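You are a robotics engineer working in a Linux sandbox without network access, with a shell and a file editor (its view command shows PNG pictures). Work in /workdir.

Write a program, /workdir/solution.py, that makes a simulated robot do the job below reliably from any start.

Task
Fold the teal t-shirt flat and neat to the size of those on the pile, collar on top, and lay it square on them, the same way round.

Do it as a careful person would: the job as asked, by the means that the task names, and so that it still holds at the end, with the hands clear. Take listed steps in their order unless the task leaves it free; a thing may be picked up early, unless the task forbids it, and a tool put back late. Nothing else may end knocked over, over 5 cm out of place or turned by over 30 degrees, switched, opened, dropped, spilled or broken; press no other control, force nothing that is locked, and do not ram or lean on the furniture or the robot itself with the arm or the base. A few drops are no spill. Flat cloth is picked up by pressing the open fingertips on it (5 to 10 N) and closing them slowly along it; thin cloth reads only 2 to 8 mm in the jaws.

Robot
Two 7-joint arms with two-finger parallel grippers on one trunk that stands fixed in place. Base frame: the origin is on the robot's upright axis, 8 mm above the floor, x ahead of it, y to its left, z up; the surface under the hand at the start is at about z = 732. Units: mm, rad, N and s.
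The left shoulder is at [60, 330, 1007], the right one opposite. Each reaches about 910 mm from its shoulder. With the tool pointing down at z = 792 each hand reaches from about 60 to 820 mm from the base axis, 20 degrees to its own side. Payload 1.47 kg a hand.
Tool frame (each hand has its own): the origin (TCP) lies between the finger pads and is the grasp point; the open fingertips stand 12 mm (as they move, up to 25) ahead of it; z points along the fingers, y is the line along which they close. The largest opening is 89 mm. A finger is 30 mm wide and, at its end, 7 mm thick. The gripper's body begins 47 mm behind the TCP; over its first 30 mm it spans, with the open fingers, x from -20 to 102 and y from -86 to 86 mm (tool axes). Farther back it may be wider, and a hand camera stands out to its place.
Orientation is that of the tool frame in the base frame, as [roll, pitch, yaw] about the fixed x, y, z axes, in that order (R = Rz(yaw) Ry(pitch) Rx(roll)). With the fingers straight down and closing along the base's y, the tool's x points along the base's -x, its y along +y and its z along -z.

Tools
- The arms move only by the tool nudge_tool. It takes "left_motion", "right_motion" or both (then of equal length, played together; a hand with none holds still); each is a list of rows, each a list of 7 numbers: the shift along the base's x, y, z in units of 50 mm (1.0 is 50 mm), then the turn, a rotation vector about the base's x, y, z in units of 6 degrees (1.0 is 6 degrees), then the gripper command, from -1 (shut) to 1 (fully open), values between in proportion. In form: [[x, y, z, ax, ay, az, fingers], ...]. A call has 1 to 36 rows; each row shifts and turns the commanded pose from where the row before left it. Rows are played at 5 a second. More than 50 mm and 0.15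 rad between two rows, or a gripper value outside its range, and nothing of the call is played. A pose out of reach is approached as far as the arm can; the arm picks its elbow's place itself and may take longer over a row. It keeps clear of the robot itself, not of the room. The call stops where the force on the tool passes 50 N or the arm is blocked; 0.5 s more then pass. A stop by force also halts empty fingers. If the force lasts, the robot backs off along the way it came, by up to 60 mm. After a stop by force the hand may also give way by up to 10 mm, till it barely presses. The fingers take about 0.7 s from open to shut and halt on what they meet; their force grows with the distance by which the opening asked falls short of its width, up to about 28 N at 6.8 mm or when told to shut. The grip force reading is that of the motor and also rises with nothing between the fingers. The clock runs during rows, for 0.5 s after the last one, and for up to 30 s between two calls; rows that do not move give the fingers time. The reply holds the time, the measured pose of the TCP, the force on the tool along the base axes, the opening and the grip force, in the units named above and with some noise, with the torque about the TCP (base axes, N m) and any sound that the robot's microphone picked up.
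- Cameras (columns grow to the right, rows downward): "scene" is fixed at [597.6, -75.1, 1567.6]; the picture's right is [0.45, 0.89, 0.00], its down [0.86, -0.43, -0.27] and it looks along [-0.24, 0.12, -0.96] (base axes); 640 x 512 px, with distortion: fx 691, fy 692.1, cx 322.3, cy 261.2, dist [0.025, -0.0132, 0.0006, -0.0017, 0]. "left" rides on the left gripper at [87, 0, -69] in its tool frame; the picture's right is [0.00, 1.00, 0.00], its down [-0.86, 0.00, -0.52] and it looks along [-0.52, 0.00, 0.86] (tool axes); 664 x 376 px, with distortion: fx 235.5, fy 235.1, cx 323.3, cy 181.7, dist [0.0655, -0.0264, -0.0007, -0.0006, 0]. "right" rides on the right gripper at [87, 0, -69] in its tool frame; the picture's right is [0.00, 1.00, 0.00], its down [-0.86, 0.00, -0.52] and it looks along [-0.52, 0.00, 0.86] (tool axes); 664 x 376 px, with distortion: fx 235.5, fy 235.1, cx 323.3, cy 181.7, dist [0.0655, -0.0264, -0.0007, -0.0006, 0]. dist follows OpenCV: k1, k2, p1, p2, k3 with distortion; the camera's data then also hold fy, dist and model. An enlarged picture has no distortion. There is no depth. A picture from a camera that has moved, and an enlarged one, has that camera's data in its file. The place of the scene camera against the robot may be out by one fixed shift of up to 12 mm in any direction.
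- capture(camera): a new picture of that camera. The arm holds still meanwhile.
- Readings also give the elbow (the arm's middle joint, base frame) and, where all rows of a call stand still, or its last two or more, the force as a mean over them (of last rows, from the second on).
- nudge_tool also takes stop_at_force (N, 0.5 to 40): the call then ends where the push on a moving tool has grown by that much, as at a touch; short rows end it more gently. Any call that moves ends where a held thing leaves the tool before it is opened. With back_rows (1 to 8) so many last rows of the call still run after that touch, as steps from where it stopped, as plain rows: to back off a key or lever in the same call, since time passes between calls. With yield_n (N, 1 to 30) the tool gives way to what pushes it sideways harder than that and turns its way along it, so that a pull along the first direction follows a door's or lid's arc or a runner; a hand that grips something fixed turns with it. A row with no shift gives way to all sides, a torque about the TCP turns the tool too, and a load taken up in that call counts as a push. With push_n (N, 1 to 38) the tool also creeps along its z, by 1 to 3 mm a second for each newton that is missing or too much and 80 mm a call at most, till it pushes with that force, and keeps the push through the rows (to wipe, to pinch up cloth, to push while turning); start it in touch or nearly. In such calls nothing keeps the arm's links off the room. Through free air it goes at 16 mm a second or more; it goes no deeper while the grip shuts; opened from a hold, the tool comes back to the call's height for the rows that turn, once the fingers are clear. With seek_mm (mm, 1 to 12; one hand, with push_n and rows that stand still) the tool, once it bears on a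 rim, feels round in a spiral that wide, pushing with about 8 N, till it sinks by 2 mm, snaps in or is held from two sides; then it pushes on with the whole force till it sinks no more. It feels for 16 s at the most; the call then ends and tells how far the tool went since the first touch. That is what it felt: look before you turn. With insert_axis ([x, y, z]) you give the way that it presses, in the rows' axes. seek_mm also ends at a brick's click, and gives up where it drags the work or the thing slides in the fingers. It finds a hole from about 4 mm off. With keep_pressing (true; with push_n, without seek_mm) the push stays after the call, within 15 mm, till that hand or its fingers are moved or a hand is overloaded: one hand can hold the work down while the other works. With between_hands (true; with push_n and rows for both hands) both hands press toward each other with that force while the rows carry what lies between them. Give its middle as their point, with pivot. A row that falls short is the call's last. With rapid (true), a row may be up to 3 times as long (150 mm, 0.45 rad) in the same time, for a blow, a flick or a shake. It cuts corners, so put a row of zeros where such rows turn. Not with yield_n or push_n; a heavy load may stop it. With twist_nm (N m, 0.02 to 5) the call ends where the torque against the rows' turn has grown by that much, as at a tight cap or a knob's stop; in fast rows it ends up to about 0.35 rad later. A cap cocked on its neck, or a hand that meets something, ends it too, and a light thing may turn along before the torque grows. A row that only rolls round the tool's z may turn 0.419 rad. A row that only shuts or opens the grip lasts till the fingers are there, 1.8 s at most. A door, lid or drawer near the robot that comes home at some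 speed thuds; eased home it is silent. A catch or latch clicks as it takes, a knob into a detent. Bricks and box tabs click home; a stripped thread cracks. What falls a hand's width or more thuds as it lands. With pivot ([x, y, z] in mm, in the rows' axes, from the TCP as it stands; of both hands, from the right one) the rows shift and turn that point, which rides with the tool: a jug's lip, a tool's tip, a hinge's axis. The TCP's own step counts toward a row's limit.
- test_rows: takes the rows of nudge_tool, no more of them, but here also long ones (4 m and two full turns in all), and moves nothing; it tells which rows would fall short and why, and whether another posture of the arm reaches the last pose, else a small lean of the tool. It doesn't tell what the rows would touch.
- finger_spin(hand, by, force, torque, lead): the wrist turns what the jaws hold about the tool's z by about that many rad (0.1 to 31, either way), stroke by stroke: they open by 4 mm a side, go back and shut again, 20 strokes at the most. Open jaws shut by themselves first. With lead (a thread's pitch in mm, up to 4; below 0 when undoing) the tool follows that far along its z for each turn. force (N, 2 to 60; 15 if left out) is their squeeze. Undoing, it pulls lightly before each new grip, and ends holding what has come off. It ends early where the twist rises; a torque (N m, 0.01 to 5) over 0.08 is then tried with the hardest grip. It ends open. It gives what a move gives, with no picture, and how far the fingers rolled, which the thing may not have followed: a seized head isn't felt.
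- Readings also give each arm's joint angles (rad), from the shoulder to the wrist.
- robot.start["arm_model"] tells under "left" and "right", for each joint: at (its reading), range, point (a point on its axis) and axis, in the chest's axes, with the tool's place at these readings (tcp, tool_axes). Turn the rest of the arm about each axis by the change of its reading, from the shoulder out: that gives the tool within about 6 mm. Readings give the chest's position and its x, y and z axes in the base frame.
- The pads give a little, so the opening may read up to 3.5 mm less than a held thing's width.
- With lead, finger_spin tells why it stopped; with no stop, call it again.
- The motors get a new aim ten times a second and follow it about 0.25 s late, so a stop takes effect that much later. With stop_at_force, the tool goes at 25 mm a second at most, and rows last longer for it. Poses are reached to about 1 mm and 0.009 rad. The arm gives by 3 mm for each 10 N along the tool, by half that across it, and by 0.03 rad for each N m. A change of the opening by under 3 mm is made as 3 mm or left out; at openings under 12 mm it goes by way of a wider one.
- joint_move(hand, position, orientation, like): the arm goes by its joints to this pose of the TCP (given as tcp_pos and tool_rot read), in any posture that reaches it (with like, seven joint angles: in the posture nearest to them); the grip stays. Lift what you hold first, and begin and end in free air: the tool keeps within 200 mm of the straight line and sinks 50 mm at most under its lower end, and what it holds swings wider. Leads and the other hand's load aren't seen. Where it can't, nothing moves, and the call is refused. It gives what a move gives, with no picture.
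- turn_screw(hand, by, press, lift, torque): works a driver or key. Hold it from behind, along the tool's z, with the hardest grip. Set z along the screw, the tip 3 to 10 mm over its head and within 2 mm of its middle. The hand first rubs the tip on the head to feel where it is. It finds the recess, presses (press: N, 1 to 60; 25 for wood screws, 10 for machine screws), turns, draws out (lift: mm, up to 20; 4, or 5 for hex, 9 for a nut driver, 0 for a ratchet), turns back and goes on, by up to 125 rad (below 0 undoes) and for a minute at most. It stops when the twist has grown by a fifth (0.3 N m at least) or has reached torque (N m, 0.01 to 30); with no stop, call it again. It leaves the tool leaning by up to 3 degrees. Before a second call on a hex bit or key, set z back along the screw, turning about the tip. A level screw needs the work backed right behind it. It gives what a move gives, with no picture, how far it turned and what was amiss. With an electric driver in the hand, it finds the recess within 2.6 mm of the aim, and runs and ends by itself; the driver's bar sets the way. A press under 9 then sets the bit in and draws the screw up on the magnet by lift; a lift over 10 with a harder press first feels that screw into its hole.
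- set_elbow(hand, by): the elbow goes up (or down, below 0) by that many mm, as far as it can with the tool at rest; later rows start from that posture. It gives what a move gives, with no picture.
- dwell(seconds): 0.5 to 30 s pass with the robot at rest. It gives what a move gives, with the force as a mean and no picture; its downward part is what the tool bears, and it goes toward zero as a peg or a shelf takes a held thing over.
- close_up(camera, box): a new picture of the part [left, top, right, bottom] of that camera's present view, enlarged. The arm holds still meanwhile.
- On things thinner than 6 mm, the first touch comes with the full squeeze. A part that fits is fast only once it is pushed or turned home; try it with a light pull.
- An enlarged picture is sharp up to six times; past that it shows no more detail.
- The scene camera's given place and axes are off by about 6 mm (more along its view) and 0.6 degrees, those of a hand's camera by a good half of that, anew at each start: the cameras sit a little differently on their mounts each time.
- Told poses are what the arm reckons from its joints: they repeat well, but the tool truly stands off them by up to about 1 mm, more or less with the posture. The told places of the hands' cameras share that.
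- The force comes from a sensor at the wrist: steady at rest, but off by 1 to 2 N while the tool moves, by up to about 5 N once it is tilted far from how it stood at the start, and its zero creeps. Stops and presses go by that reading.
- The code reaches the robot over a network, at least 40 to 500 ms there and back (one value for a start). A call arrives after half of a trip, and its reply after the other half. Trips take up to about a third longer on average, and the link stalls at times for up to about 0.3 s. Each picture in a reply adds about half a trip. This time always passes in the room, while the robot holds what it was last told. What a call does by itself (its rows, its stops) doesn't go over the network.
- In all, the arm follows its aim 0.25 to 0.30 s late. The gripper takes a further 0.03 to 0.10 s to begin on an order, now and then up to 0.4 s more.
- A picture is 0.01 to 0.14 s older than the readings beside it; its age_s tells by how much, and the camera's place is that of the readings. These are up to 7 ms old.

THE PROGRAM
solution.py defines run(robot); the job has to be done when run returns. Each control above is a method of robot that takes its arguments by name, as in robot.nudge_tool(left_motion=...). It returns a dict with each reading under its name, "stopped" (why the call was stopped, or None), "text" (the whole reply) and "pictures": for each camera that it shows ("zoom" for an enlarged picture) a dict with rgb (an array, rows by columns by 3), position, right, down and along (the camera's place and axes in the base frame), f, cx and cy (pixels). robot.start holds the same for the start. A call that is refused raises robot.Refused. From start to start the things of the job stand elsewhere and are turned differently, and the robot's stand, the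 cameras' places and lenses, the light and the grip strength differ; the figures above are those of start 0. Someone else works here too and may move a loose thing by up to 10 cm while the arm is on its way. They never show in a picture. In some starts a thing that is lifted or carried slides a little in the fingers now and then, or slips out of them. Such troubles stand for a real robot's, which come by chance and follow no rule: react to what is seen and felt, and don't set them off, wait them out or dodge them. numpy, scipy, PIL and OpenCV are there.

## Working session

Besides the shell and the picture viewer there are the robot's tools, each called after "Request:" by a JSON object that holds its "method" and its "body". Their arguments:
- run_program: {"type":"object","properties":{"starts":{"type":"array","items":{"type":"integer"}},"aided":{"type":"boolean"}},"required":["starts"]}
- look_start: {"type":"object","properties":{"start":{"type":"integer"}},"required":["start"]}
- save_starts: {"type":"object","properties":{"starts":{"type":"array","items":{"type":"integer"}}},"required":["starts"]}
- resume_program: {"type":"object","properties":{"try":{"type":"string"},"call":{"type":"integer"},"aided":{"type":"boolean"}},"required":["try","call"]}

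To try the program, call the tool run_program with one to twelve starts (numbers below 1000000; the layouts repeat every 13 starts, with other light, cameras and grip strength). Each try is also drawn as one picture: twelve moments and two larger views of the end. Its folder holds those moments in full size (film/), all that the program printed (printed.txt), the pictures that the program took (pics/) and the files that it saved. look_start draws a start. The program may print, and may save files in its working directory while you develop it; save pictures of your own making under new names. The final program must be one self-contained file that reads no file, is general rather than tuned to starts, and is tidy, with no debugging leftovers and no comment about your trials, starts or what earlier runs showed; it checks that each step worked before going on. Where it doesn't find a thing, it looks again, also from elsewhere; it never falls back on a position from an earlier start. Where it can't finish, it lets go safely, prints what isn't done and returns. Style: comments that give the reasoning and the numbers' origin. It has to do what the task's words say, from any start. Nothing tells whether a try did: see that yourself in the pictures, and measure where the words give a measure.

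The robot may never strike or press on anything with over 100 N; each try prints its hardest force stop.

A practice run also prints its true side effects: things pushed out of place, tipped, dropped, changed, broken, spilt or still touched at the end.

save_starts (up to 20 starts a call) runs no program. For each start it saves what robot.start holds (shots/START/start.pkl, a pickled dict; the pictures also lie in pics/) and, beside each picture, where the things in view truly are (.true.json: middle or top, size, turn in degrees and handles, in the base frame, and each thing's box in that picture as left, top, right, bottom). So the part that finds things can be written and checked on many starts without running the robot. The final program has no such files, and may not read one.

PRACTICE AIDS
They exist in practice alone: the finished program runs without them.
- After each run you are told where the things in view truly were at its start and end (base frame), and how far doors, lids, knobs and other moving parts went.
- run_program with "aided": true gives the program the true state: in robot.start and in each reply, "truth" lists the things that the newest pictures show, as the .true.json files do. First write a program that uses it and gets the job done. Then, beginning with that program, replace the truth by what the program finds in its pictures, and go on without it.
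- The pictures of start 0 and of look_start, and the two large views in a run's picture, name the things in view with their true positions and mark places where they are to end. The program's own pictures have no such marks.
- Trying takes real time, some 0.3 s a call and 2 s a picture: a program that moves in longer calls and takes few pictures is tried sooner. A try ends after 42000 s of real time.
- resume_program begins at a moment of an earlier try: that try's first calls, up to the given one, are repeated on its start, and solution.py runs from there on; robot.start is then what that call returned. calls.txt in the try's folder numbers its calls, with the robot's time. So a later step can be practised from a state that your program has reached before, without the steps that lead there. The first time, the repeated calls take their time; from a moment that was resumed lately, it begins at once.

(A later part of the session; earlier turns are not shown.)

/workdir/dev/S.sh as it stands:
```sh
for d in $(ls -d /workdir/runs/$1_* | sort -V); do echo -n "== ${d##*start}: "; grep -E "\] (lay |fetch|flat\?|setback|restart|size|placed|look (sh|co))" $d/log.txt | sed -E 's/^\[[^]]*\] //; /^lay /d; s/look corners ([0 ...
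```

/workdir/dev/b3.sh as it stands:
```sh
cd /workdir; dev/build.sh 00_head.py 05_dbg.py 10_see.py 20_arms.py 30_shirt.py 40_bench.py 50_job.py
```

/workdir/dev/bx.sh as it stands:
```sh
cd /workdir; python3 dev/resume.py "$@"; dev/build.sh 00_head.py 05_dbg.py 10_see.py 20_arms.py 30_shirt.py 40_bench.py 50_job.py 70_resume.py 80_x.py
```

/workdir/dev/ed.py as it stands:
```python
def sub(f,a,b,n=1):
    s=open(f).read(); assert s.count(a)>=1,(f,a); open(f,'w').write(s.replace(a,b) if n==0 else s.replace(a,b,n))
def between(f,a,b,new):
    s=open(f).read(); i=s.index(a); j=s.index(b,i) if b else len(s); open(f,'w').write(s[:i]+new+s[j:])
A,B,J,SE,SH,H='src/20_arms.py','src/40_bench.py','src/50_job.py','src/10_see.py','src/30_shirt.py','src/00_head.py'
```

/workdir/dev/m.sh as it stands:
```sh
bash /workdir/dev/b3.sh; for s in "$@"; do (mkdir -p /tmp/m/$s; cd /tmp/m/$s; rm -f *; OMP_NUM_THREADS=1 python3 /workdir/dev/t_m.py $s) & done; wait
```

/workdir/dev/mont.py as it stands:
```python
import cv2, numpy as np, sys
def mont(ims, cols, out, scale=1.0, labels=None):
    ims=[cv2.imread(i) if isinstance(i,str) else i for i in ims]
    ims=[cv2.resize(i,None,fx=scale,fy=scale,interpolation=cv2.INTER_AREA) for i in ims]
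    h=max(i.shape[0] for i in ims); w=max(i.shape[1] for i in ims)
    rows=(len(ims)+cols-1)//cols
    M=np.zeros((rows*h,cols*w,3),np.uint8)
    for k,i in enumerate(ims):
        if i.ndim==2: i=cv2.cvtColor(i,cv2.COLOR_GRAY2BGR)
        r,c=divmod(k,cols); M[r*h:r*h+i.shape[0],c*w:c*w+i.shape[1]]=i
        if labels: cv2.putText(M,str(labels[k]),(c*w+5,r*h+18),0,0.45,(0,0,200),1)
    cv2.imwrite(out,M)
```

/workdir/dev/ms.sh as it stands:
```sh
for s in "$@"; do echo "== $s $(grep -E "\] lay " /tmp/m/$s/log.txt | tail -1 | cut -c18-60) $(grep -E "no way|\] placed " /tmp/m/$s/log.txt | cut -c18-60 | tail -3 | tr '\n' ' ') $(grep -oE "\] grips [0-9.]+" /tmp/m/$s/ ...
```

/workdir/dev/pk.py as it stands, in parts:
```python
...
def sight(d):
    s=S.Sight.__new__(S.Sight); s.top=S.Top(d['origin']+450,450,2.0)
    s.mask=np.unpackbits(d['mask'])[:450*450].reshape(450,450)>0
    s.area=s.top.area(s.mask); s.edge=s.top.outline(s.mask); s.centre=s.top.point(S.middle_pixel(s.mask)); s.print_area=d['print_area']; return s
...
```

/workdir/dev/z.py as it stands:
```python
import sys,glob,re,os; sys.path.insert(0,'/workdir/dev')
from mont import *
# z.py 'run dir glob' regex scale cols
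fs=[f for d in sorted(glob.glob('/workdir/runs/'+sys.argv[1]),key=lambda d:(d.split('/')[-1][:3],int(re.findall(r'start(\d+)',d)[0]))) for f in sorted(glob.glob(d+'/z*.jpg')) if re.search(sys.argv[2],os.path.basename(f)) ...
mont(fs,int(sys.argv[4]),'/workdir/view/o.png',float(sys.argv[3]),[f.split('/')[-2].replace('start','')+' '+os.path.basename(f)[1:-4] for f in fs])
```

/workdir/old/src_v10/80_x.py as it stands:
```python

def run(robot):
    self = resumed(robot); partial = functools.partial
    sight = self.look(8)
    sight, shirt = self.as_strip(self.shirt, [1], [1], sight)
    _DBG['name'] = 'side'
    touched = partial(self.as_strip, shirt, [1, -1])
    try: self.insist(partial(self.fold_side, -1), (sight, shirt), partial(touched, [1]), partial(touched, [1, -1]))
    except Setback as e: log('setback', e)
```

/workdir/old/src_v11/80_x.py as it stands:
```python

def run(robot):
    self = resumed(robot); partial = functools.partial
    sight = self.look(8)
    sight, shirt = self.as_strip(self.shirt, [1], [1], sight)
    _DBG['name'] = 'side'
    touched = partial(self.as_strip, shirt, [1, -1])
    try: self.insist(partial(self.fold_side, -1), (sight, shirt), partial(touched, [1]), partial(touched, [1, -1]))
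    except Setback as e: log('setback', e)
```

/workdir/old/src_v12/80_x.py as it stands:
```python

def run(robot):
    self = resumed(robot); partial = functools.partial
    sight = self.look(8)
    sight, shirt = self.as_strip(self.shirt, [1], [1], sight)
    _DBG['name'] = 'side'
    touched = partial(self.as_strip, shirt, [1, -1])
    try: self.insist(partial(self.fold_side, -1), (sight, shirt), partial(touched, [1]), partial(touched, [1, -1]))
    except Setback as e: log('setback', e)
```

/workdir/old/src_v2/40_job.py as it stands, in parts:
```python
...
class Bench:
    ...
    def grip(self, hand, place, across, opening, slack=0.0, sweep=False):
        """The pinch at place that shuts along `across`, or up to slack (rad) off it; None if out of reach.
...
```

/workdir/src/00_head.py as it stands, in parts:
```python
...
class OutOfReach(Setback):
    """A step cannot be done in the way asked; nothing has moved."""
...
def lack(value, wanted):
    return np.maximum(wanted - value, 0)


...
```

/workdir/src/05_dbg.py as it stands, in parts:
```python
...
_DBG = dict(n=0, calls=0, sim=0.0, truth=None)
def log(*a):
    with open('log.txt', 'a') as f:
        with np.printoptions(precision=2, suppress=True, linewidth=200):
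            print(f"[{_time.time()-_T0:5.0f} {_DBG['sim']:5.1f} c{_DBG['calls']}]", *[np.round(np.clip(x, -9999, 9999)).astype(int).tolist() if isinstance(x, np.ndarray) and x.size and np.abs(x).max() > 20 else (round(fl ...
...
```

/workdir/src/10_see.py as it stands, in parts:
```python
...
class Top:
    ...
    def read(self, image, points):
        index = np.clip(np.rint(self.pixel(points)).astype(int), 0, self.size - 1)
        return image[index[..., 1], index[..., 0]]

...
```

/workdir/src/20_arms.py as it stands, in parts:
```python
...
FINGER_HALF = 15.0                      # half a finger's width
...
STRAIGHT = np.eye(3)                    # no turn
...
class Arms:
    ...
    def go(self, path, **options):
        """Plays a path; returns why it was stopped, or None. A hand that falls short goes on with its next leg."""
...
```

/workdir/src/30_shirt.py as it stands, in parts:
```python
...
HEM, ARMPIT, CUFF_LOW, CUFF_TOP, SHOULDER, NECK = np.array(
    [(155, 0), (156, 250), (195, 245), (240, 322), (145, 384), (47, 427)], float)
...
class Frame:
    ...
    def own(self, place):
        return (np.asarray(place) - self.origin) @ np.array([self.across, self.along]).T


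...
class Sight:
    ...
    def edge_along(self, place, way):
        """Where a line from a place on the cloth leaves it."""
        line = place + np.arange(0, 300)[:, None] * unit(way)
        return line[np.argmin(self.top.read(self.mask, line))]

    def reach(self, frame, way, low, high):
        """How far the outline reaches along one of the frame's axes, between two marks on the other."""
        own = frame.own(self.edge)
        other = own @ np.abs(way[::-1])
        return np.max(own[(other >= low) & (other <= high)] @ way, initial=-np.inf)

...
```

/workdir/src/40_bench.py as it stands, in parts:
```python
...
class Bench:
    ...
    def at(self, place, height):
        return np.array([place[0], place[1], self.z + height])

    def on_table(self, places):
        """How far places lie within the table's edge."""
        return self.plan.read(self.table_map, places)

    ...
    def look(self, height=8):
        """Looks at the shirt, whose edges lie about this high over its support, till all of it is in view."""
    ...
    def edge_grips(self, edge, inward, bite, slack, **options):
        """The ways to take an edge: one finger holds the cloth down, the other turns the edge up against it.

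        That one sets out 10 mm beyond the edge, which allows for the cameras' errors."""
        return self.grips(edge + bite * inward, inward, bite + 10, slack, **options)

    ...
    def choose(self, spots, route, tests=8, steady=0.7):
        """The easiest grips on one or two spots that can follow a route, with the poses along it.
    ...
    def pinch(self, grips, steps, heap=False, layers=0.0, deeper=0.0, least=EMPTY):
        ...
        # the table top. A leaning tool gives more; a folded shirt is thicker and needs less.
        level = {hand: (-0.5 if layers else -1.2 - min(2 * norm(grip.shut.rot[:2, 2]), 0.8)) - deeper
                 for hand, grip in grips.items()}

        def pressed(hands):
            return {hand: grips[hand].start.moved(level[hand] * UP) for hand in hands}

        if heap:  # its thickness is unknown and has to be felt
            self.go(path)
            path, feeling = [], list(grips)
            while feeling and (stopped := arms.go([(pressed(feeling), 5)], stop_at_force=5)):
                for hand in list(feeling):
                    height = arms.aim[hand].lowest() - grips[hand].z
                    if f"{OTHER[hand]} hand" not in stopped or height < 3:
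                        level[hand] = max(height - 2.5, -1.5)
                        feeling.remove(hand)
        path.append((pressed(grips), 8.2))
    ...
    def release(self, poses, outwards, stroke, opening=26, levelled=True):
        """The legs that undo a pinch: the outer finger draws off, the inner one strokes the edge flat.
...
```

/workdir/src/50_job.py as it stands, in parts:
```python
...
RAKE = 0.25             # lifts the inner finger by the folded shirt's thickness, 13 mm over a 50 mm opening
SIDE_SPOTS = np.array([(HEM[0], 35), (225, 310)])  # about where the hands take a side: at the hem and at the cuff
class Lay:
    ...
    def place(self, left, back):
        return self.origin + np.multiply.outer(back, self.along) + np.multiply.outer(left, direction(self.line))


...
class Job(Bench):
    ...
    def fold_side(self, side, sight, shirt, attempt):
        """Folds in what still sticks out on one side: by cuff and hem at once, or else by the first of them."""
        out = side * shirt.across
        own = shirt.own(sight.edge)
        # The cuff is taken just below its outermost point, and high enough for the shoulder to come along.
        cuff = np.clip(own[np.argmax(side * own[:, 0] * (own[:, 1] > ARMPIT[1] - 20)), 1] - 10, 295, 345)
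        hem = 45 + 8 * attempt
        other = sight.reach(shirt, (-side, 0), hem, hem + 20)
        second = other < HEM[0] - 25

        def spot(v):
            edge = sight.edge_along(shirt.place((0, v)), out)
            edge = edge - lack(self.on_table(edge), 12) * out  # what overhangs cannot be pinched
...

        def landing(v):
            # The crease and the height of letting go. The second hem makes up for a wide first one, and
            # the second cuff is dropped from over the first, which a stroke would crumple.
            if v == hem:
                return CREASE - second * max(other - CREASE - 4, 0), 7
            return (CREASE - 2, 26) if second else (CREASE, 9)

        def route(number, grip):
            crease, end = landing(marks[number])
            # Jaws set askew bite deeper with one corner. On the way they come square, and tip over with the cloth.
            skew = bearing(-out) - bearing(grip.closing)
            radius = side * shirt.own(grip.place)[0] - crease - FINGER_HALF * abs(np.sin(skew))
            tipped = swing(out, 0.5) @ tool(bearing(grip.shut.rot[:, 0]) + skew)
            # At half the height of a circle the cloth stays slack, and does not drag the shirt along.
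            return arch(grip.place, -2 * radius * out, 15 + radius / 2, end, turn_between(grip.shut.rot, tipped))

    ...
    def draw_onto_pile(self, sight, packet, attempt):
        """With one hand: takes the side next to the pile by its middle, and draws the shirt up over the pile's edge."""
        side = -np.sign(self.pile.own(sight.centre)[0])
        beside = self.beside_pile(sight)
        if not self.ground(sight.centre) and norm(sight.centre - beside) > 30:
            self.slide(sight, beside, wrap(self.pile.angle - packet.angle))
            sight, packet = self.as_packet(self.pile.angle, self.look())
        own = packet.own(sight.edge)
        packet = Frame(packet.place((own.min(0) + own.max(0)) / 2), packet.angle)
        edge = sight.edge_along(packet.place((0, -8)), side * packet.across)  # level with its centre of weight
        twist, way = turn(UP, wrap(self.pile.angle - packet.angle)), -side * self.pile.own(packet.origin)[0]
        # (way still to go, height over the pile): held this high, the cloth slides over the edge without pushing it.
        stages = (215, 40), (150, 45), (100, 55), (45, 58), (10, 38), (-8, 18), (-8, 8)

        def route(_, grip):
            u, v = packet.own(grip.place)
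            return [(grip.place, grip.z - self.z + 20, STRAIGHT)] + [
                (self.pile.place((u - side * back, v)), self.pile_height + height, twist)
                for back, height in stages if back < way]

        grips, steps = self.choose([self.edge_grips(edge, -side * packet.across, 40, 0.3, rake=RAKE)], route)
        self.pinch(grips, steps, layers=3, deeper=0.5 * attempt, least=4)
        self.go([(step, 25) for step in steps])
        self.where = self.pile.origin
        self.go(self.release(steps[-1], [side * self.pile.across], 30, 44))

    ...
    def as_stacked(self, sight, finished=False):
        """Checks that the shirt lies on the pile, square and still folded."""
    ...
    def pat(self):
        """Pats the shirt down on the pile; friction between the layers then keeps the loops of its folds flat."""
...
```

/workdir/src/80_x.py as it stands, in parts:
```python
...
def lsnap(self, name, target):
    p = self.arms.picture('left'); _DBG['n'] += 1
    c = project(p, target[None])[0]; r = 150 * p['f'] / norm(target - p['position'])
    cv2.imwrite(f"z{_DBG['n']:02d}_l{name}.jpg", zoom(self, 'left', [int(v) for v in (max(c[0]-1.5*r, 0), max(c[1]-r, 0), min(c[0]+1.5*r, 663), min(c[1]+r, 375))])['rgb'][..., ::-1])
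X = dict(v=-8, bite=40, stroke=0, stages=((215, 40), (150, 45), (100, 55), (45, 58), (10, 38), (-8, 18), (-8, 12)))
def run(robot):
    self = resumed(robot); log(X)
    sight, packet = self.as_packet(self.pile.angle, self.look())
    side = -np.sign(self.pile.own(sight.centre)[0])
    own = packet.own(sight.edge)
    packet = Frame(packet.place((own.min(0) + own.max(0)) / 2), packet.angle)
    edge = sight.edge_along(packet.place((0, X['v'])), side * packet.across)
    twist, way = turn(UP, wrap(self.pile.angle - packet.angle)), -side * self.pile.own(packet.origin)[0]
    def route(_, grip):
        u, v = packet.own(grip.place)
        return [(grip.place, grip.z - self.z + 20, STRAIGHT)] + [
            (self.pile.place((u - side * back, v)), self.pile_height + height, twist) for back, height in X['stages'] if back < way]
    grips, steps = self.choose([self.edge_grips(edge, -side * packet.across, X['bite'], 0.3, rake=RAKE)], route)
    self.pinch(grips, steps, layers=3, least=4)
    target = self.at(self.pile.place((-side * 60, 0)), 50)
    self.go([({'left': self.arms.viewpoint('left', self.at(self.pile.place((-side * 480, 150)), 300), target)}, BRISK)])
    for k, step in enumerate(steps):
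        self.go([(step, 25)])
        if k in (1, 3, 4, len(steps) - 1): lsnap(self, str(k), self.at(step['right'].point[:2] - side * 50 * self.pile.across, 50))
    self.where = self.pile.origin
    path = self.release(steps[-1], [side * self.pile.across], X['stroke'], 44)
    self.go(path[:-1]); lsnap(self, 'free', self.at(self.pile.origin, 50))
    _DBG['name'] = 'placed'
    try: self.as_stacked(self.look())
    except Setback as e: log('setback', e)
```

```bash
cd /workdir; cut -c1-170 runs/044_start153/log.txt | grep -v truth; python3 dev/z.py '044_*' . 0.75 4
```

```text
[ 1083   0.0 c0] variant {'one': False, 'redo': False, 'mess': None, 'tries': 3}
[ 1083 214.1 c0] {'v': -8, 'bite': 40, 'stroke': 0, 'stages': ((215, 40), (150, 45), (100, 55), (45, 58), (10, 38), (-8, 18), (-8, 12))}
[ 1085 214.1 c2] look heap 38076.0 3108.0 True
[ 1086 214.1 c3] pile moved? 0.0 0.0
[ 1086 214.1 c3] size [185, 226] 2.84 3108.0 56.0
[ 1086 214.1 c4] grips 0.31 [('right', 0, 0, 14)]
[ 1109 219.3 c5]   r 15 [640, -291, 742] w 8.3 F [ 0.8 -2.7  7.5] q [ 0.4  0.7 -0.5  1.7  0.8  0.9 -0.5]
[ 1109 219.3 c5]   l 15 [420, 330, 1135] w 88.9 F [ 0.4  0.5 -0.8] q [ 0.  -0.6 -0.   2.1 -0.   1.3  0. ]
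[ 1143 221.8 c6]   l 7 [733, -131, 968] w 88.9 F [ 1.2  0.  -1.5] q [ 0.3  1.   0.2  0.8  1.1  1.  -0.3]
[ 1164 223.5 c7]   r 1 [638, -290, 756] w 7.5 F [ 0.5  0.  -0.6] q [ 0.5  0.7 -0.6  1.7  0.8  1.  -0.5]
[ 1181 225.0 c8]   r 4 [635, -356, 819] w 7.5 F [ 0.5  0.5 -1. ] q [ 0.4  0.6 -0.6  1.7  0.7  1.1 -0.4]
[ 1203 227.0 c11]   r 3 [628, -421, 825] w 7.5 F [ 0.1  0.  -0.4] q [ 0.3  0.6 -0.7  1.7  0.7  1.1 -0.5]
[ 1219 228.3 c12]   r 3 [623, -470, 834] w 7.5 F [-0.3  0.  -0.7] q [ 0.2  0.6 -0.7  1.6  0.7  1.2 -0.6]
[ 1244 230.3 c15]   r 3 [617, -525, 836] w 7.5 F [ 0.4  0.5 -0.4] q [ 0.1  0.7 -0.7  1.5  0.7  1.2 -0.7]
[ 1267 232.0 c18]   r 2 [613, -560, 817] w 7.5 F [ 0.   0.1 -0.4] q [-0.   0.8 -0.7  1.5  0.7  1.3 -0.7]
[ 1285 233.3 c19]   r 2 [610, -577, 797] w 7.5 F [ 0.3  0.4 -0.2] q [-0.   0.8 -0.7  1.4  0.7  1.2 -0.8]
[ 1298 234.2 c20]   r 1 [610, -578, 791] w 7.5 F [ 0.3 -0.3  0.8] q [-0.   0.8 -0.7  1.4  0.7  1.2 -0.8]
[ 1331 238.1 c23]   r 8 [562, -637, 905] w 60.1 F [ 0.2 -0.2  0.1] q [ 0.1  0.6 -0.9  1.6  0.5  1.2 -0.7]
[ 1335 241.7 c26]   l 7 [421, 329, 1133] w 88.9 F [ 0.   0.7 -0.9] q [ 0.  -0.6 -0.   2.2 -0.   1.3  0. ]
[ 1335 241.7 c26]   r 7 [586, -505, 1134] w 88.9 F [-0.5  0.3 -0.3] q [ 0.7 -0.1 -0.9  1.7 -0.2  1.1  0.1]
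[ 1336 244.6 c27]   jm right [-0.3 -0.1 -0.   1.8 -0.   1.1 -0. ]
[ 1337 244.6 c28] look placed 38420.0 2332.0 True
[ 1338 244.6 c29] placed [-108, -119] [80, 105] 0.91
[ 1338 244.6 c29] size [188, 223] 2.69 2332.0 164.0
```

View /workdir/view/o.png

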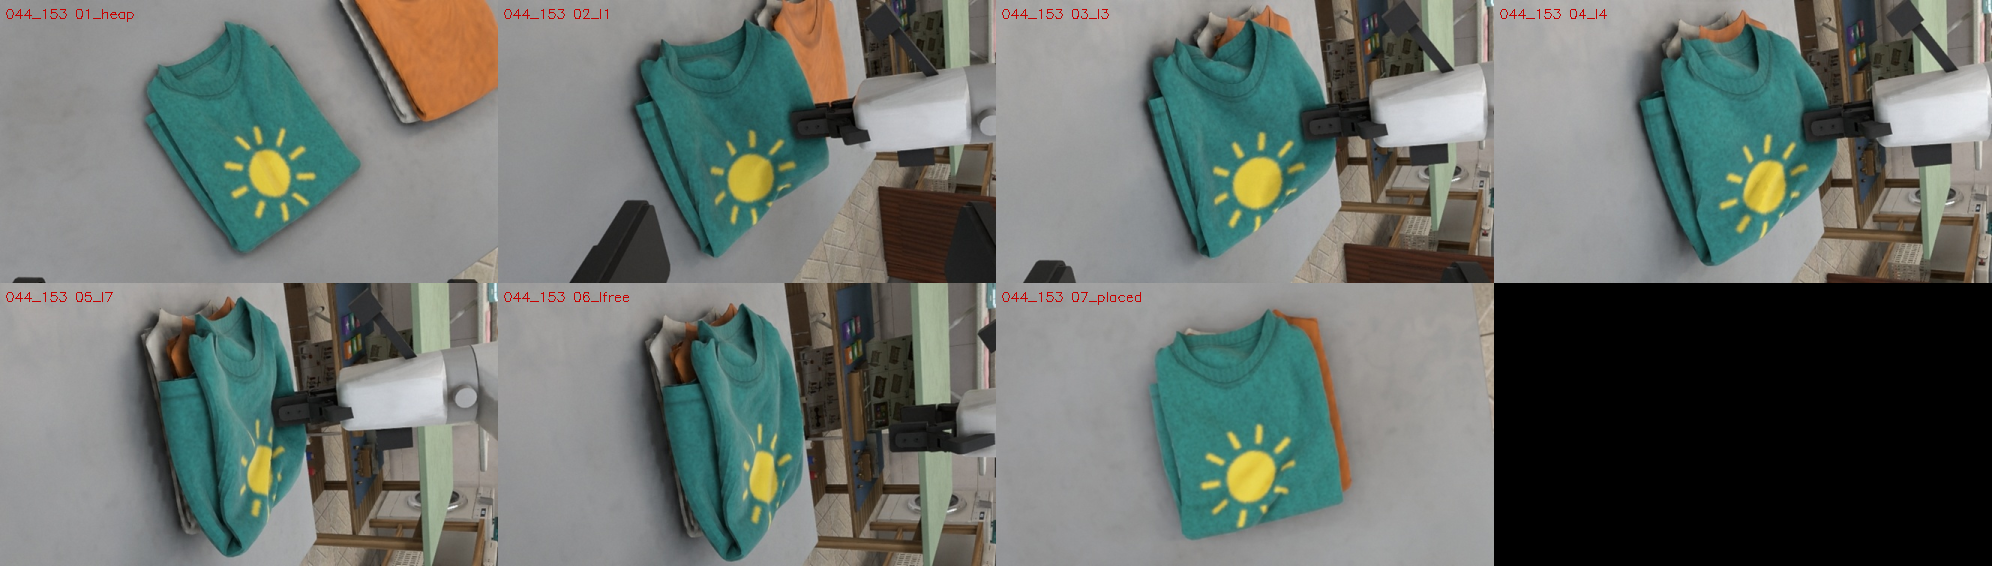

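```bash
cd /workdir && python3 - <<'P'
import sys; sys.path.insert(0,'dev')
from ed import *
f='src/80_x.py'
between(f,"X = dict","def run","X = dict(v=-14, bite=40, stroke=0, lag=20, dv=7, rake=RAKE, stages=((215, 40), (150, 45), (100, 55), (45, 58), (10, 38), (-8, 18), (-8, 12)))\n")
sub(f,"(u - side * back, v)","(u - side * (back - X['lag']), v + X['dv'])")
sub(f,"rake=RAKE)]","rake=X['rake'])]")
between(f,"    target = self.at(self.pile.place((-side * 60","    self.where = self.pile.origin","    self.go([(step, 25) for step in steps])\n")
sub(f,"self.go(path[:-1]); lsnap(self, 'free', self.at(self.pile.origin, 50))","self.go(path)")
s=open(f).read()+'''    self.pat(); _DBG['name'] = 'patted'
    try: self.as_stacked(self.look(), finished=True)
    except Setback as e: log('setback', e)
'''
open(f,'w').write(s)
P
bash dev/bx.sh 041_start153:10
```

```text
041_start153 spun call 100 time 214.1
1866 solution.py
```

Request:
{"method": "resume_program", "body": {"try": "041_start153", "call": 100, "aided": true}}

```text
start 153: the program ran to its end; ended at 260 s after 20 calls; force stops 0; side effects: none; picture: runs/045_start153/film.png
truly, at the start (base frame, mm): teal t-shirt middle [645.0, -219.0, 760.0], its own corners (two of the hem, then the upper outer ends) [[661.0, -230.0, 735.0], [642.0, -166.0, 736.0], [629.0, -126.0, 740.0], [692.0, -306.0, 735.0]], the middle of its top edge [672.0, -108.0, 736.0], 24% lying open; folded orange t-shirt middle [629.0, -524.0, 765.0], turned -97.0 degrees; folded white t-shirt middle [639.0, -523.0, 744.0], turned -100.0 degrees
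truly, at the end (base frame, mm): teal t-shirt middle [616.0, -540.0, 787.0], its own corners (two of the hem, then the upper outer ends) [[696.0, -500.0, 785.0], [685.0, -588.0, 787.0], [642.0, -496.0, 787.0], [638.0, -596.0, 789.0]], the middle of its top edge [736.0, -549.0, 778.0], 29% lying open; folded orange t-shirt middle [628.0, -532.0, 765.0], turned -96.0 degrees; folded white t-shirt middle [639.0, -523.0, 744.0], turned -99.0 degrees
```

```bash
cd /workdir; cut -c1-170 runs/045_start153/log.txt | grep -E 'placed|size|setback|  r 1[59]'; python3 dev/z.py '045_*' . 0.75 4
```

```text
[    2 214.1 c3] size [184, 226] 2.77 3112.0 56.0
[   39 220.0 c5]   r 15 [635, -289, 744] w 11.2 F [ 0.4 -1.1  8.7] q [ 0.4  0.7 -0.6  1.8  0.8  0.9 -0.5]
[  137 231.8 c9] look placed 40260.0 2448.0 True
[  137 231.8 c9] truth placed {'centre': [616.0, -540.0, 788.0], 'corners': [[524.0, -447.0, 793.0], [513.0, -623.0, 785.0], [715.0, -624.0, 786.0], [738.0, -476.0, 784.0
[  137 231.8 c10] placed [-86, -116] [112, 114] 0.89
[  137 231.8 c10] size [192, 229] 2.41 2448.0 64.0
[  137 231.8 c10] setback the shirt does not lie square on the pile
[  244 254.4 c16] placed [-85, -117] [112, 119] 0.88
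[  248 259.8 c20] size [190, 235] 2.49 2496.0 0.0
[  248 259.8 c20] setback the shirt does not lie square on the pile
```

View /workdir/view/o.png

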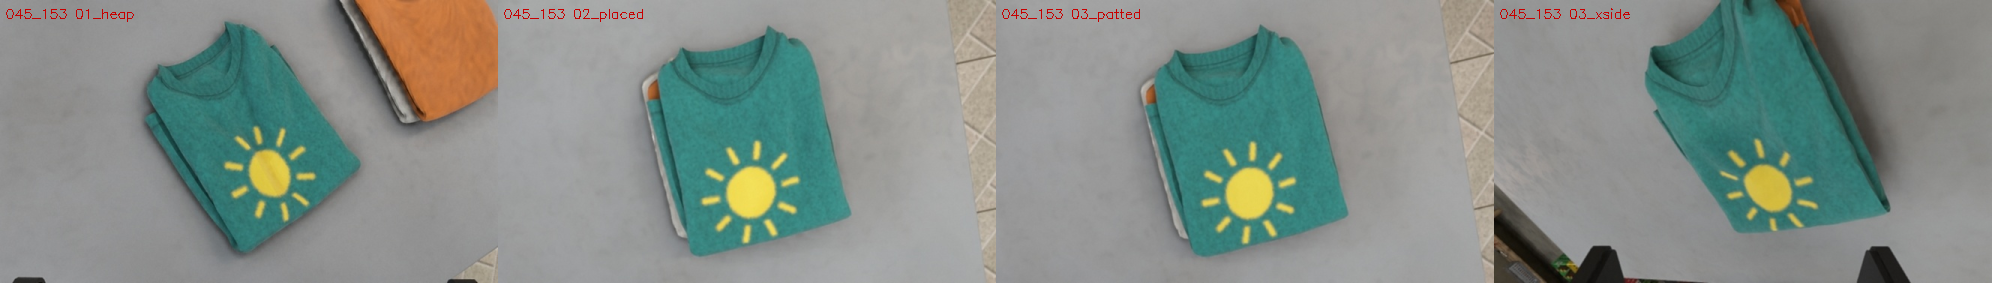

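```bash
cd /workdir && python3 - <<'P'
import sys; sys.path.insert(0,'dev')
from ed import *
sub(J,"packet.place((0, -8)), side * packet.across)  # level","packet.place((0, -14)), side * packet.across)  # level")
between(J,"        # (way still to go, height over the pile)","        grips, steps = self.choose([self.edge_grips(edge, -side * packet.across, 40",'''        # (way still to go, height over the pile): held this high, the cloth slides over the edge without pushing it.
        stages = (223, 40), (158, 45), (108, 55), (53, 58), (18, 38), (0, 18), (0, 12)

        def route(_, grip):
            # The pinch shoves the shirt back by about 22 mm, and its heavy fold swings out by 7.
            u, v = packet.own(grip.place) + (22 * side, 7)
            return [(grip.place, grip.z - self.z + 20, STRAIGHT)] + [
                (self.pile.place((u - side * back, v)), self.pile_height + height, twist)
                for back, height in stages if back < max(way, 1)]

''')
sub(J,"        self.go(self.release(steps[-1], [side * self.pile.across], 30, 44))","        self.go(self.release(steps[-1], [side * self.pile.across], 0, 44))  # a lone stroke would shift the upper half")
P
for s in 23 127 166 192; do echo == $s; grep -E '\] (look (side|again|half)|grips|side |widths|restart|setback|half)' runs/041_start$s/log.txt | sed -E 's/^\[[^]]*c([0-9]+)\] /\1 /' | awk '/side \[/{on=1} on{print} /restart/{on=0}' | cut -c1-120 | grep -v look | head -24; done
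python3 - <<'P'
import sys,glob,re,os; sys.path.insert(0,'/workdir/dev')
from mont import *
fs=['runs/041_start%s.jpg'%x for x in ('192/v13_side1','192/v14_side-1','127/v12_side-1','127/v13_side-1','127/v14_half','166/v13_side-1')]
mont(fs,3,'view/o.png',1.3,fs)
P
```

```text
== 23
120 side [-242, 314]
120 side [-155, 45]
120 side [-242, 314]
121 grips 0.62 [('right', 40, 6, 28)]
128 widths 3.86 425.97 [[155, 158, 161, 169, 147], [112, 108, 99, 92, 91]]
128 side [166, 339]
128 side [149, 45]
129 grips 2.69 [('right', 41, 0, 28), ('left', 10, 24, 50)]
141 widths 4.28 428.43 [[85, 100, 98, 102, 80], [106, 102, 94, 89, 89]]
141 setback a side is not folded as it should be
141 widths 2.11 431.6 [[97, 109, 105, 104, 81], [93, 92, 87, 86, 89]]
141 side [106, 313]
141 side [106, 313]
141 side [96, 270]
141 side [104, 53]
141 restart the hands cannot fold the side in as it lies
225 side [219, 295]
225 side [150, 45]
225 side [219, 295]
226 grips 1.35 [('right', 42, 48, 28)]
233 widths 1.95 429.48 [[99, 94, 89, 87, 88], [156, 158, 157, 158, 156]]
233 side [-150, 295]
233 side [-161, 45]
234 grips 2.34 [('left', 13, 18, 31), ('right', 43, 0, 28)]
== 127
89 side [233, 309]
89 side [157, 45]
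89 side [233, 309]
90 grips 1.5 [('right', 24, 42, 28)]
92 setback the jaws caught too little cloth
99 widths 7.98 426.52 [[162, 161, 161, 236, 174], [153, 158, 160, 164, 159]]
99 setback the shirt no longer lies flat
99 widths 3.3 424.98 [[161, 162, 162, 241, 175], [154, 158, 159, 162, 156]]
99 side [242, 310]
99 side [160, 53]
99 side [242, 310]
100 grips 1.59 [('right', 23, 47, 28)]
107 widths 3.45 431.54 [[103, 95, 91, 86, 85], [156, 159, 158, 159, 156]]
107 side [-152, 345]
107 side [-159, 45]
108 grips 2.38 [('left', 9, 18, 38), ('right', 40, 0, 28)]
115 widths 3.81 435.23 [[96, 92, 90, 86, 85], [85, 92, 92, 111, 79]]
115 setback a side is not folded as it should be
115 widths 2.94 435.81 [[93, 89, 88, 85, 84], [88, 94, 94, 113, 80]]
115 side [-119, 326]
115 side [-90, 53]
115 side [-119, 326]
116 grips 0.49 [('right', 41, 0, 26)]
123 widths 3.85 434.08 [[97, 91, 89, 84, 83], [86, 92, 94, 83, 72]]
== 166
99 side [216, 295]
99 side [158, 45]
99 side [216, 295]
100 grips 1.03 [('right', 36, 30, 28)]
107 widths 4.75 432.25 [[118, 110, 99, 91, 86], [154, 157, 162, 161, 151]]
107 side [-151, 343]
107 side [-134, 45]
108 grips 2.23 [('left', 19, 24, 39), ('right', 35, 0, 28)]
116 widths 3.76 438.07 [[91, 88, 85, 87, 89], [90, 86, 83, 131, 79]]
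116 setback a side is not folded as it should be
116 widths 2.04 437.79 [[93, 90, 86, 88, 90], [88, 84, 82, 130, 78]]
116 side [-136, 324]
116 side [-87, 53]
116 side [-136, 324]
117 grips 0.47 [('right', 39, 0, 26)]
124 widths 3.39 436.32 [[91, 88, 85, 86, 87], [90, 87, 84, 87, 68]]
124 setback a side is not folded as it should be
124 widths 2.19 436.37 [[93, 90, 87, 88, 89], [88, 85, 82, 85, 65]]
124 restart a side is not folded as it should be
248 side [-250, 319]
248 side [-158, 45]
248 side [-250, 319]
249 grips 0.72 [('right', 40, 11, 28)]
256 widths 3.92 425.67 [[154, 158, 159, 172, 161], [135, 116, 92, 91, 89]]
== 192
114 side [229, 298]
114 side [158, 45]
114 side [229, 298]
115 grips 1.39 [('right', 25, 36, 28)]
123 widths 3.26 435.43 [[101, 96, 88, 86, 86], [154, 158, 157, 164, 159]]
123 side [-157, 295]
123 side [-158, 45]
124 grips 2.25 [('left', 26, 24, 34), ('right', 41, 0, 28)]
132 widths 4.0 439.29 [[99, 95, 88, 87, 88], [88, 91, 91, 122, 87]]
132 setback a side is not folded as it should be
132 widths 3.77 439.44 [[97, 93, 87, 86, 87], [90, 93, 92, 124, 88]]
132 side [-124, 295]
132 side [-93, 53]
132 side [-124, 295]
133 grips 0.37 [('right', 43, 0, 28)]
140 widths 3.67 437.51 [[100, 95, 88, 87, 87], [88, 91, 90, 107, 85]]
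140 setback a side is not folded as it should be
140 widths 3.67 438.12 [[97, 93, 87, 86, 87], [90, 93, 92, 108, 85]]
140 side [-108, 295]
140 side [-108, 295]
140 side [-94, 270]
140 side [-93, 61]
140 restart the hands cannot fold the side in as it lies
```

View /workdir/view/o.png

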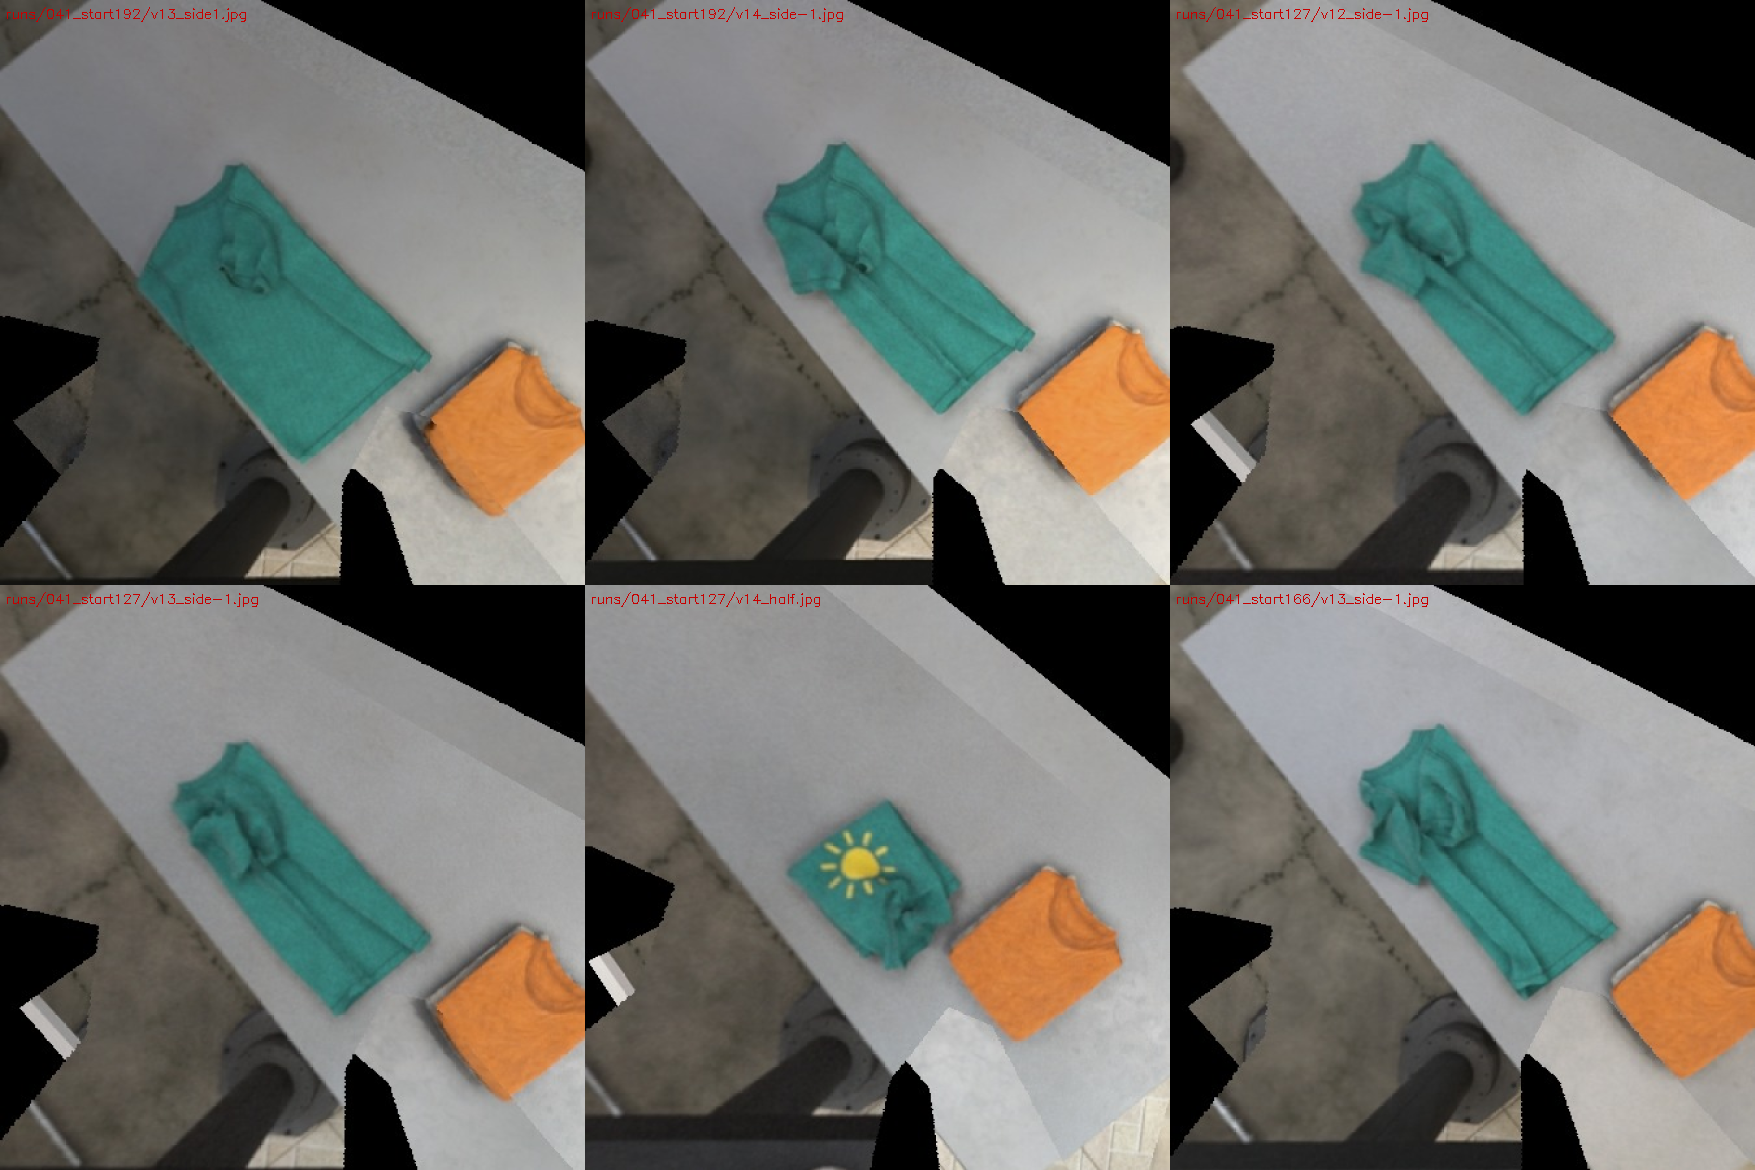

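```bash
cd /workdir && python3 - <<'P'
import sys; sys.path.insert(0,'dev')
from ed import *
between(J,"        # The cuff is taken just below its outermost point","        def landing(v)",'''        # A sleeve that hangs over the table's edge is taken by its root. It doubles back, and is turned in next time.
        overhung = self.on_table(shirt.place(SIDE_SPOTS[1] * (side, 1))) < -20
        doubled = overhung and sight.reach(shirt, (side, 0), 190, 210) < HEM[0] - 25
        # The cuff is taken just below its outermost point, and high enough for the shoulder to come along.
        outermost = own[np.argmax(side * own[:, 0] * (own[:, 1] > ARMPIT[1] - 20)), 1]
        cuff = np.clip(outermost - 10, 295, 300 if overhung and not doubled else 345)
        hem = 45 + 8 * attempt
        other = sight.reach(shirt, (-side, 0), hem, hem + 20)
        second = other < HEM[0] - 25

        def spot(v):
            edge = sight.edge_along(shirt.place((0, v)), out)
            edge = edge - lack(self.on_table(edge), 12) * out
            log('side', shirt.own(edge).round()) #D
            if side * shirt.own(edge)[0] < landing(v)[0] + (18 if doubled and v == cuff else 30):
                raise OutOfReach("nothing sticks out there")
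            return self.edge_grips(edge, -out, (22 if v == hem else 18) + 3 * attempt, 0.8)

''')
sub(J,'''            radius = side * shirt.own(grip.place)[0] - crease - FINGER_HALF * abs(np.sin(skew))
''','''            now = side * shirt.own(grip.place)[0]
            flat = SIDE_SPOTS[1, 0] - 25 if doubled and marks[number] == cuff else now
            radius = (now + flat) / 2 - crease - FINGER_HALF * abs(np.sin(skew))
''')
P
grep -A14 '] half' runs/041_start127/log.txt | cut -c1-200; bash dev/m.sh 0 8 10 23; bash dev/ms.sh 0 8 10 23 | cut -c1-400
```

```text
[ 2214 250.3 c123] half 189.09 0 [array([ 62., 415.]), array([-57., 417.])]
[ 2214 250.3 c124] grips 4.03 [('right', 16, 24, 23), ('left', -27, 48, 55)]
[ 2242 254.9 c125]   r 17 [850, -239, 740] w 2.8 F [-1.2  2.1  7. ] q [ 0.3  1.2 -0.5  1.   0.8  0.7 -0.6]
[ 2242 254.9 c125]   l 17 [773, -160, 745] w 3.2 F [1.2 0.6 5.7] q [ 0.7  1.3 -0.2  0.9 -0.   0.1  0.3]
[ 2303 259.6 c126]   r 19 [545, -504, 751] w 2.8 F [-0.4 -0.2  2.1] q [ 0.1  0.4 -0.5  2.3  1.2  0.4 -1.7]
[ 2303 259.6 c126]   l 19 [463, -421, 758] w 3.2 F [-0.1 -0.2  1.7] q [ 1.5  1.4 -0.8  1.  -0.   0.2  1.2]
[ 2349 263.9 c128]   r 14 [497, -538, 1142] w 88.8 F [ 0.3 -0.1  0.5] q [ 0.  -0.3 -0.6  1.8  0.2  1.2  0. ]
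[ 2349 263.9 c128]   l 14 [503, -217, 1124] w 88.8 F [0.1 0.3 1.2] q [ 0.9  0.2 -0.   1.6  0.3  0.6 -0.1]
[ 2351 263.9 c130] look half 36924.0 2936.0 True
[ 2351 263.9 c131] pile moved? 0.0 0.0
[ 2367 268.0 c133]   r 11 [551, -408, 748] w 88.8 F [ 0.1 -0.6  0.1] q [ 0.1  0.4 -0.2  2.1  0.2  0.6  0.7]
[ 2367 268.0 c133]   l 11 [420, 330, 1130] w 88.8 F [-0.3 -0.4  0.2] q [ 0.5 -0.7 -0.3  2.2 -0.3  1.4  0.2]
[ 2394 270.1 c134]   r 8 [552, -409, 728] w 88.8 F [-0.2 -0.3  2.9] q [ 0.1  0.5 -0.2  2.1  0.2  0.6  0.7] SHORT [ 1.47 -0.56  9.84] 0.01
[ 2394 270.1 c134]    ! stopped in row 8 (right hand): the force on the tool changed by as much as was asked; the commanded pose now lies on the row's line, as far along as the tool got
[ 2394 270.1 c134] spin right [550, -408] [659, -462] 10.58
1825 solution.py
== 0  lay [732, 89] 90.0 [-1.  0.] 295.16 ] placed [-96, -119] [96, 114] 0.95 ] placed [-96, -118] [96, 113] 0.96  0.85 1.55 1.36 1.28 1.01 2.82 0.78 
== 8  lay [772, 137] 90.0 [-1.  0.] 294.19  placed [-96, -119] [96, 113] 0.96  placed [-96, -118] [96, 114] 0.96  1.6 2.11 2.17 1.34 1.42 3.76 1.63 
== 10  lay [777, -58] 90.0 [-1.  0.] 295.15  no way [24, 48] 0 0  placed [-96, -119] [96, 113] 0.96 ] placed [-96, -119] [96, 113] 0.96  1.4 1.86 2.04 1.25 2.0 3.66 0.31 
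== 23  lay [765, -216] 130.0 [-0.77 -0.64] 294.94  no way [24, 24] 0 0  placed [-96, -119] [96, 114] 0.96 ] placed [-96, -118] [96, 113] 0.96  0.78 2.22 2.83 3.49 1.4 2.15 3.16 0.3 
```

```bash
cd /workdir && bash dev/b3.sh && python3 -c "
import sys; sys.path.insert(0,'dev'); import variants; variants.add([23,49,88,101,127,140,166,192,10,36,62,153],[dict(tries=1)]*12)"
```

```text
1825 solution.py
```

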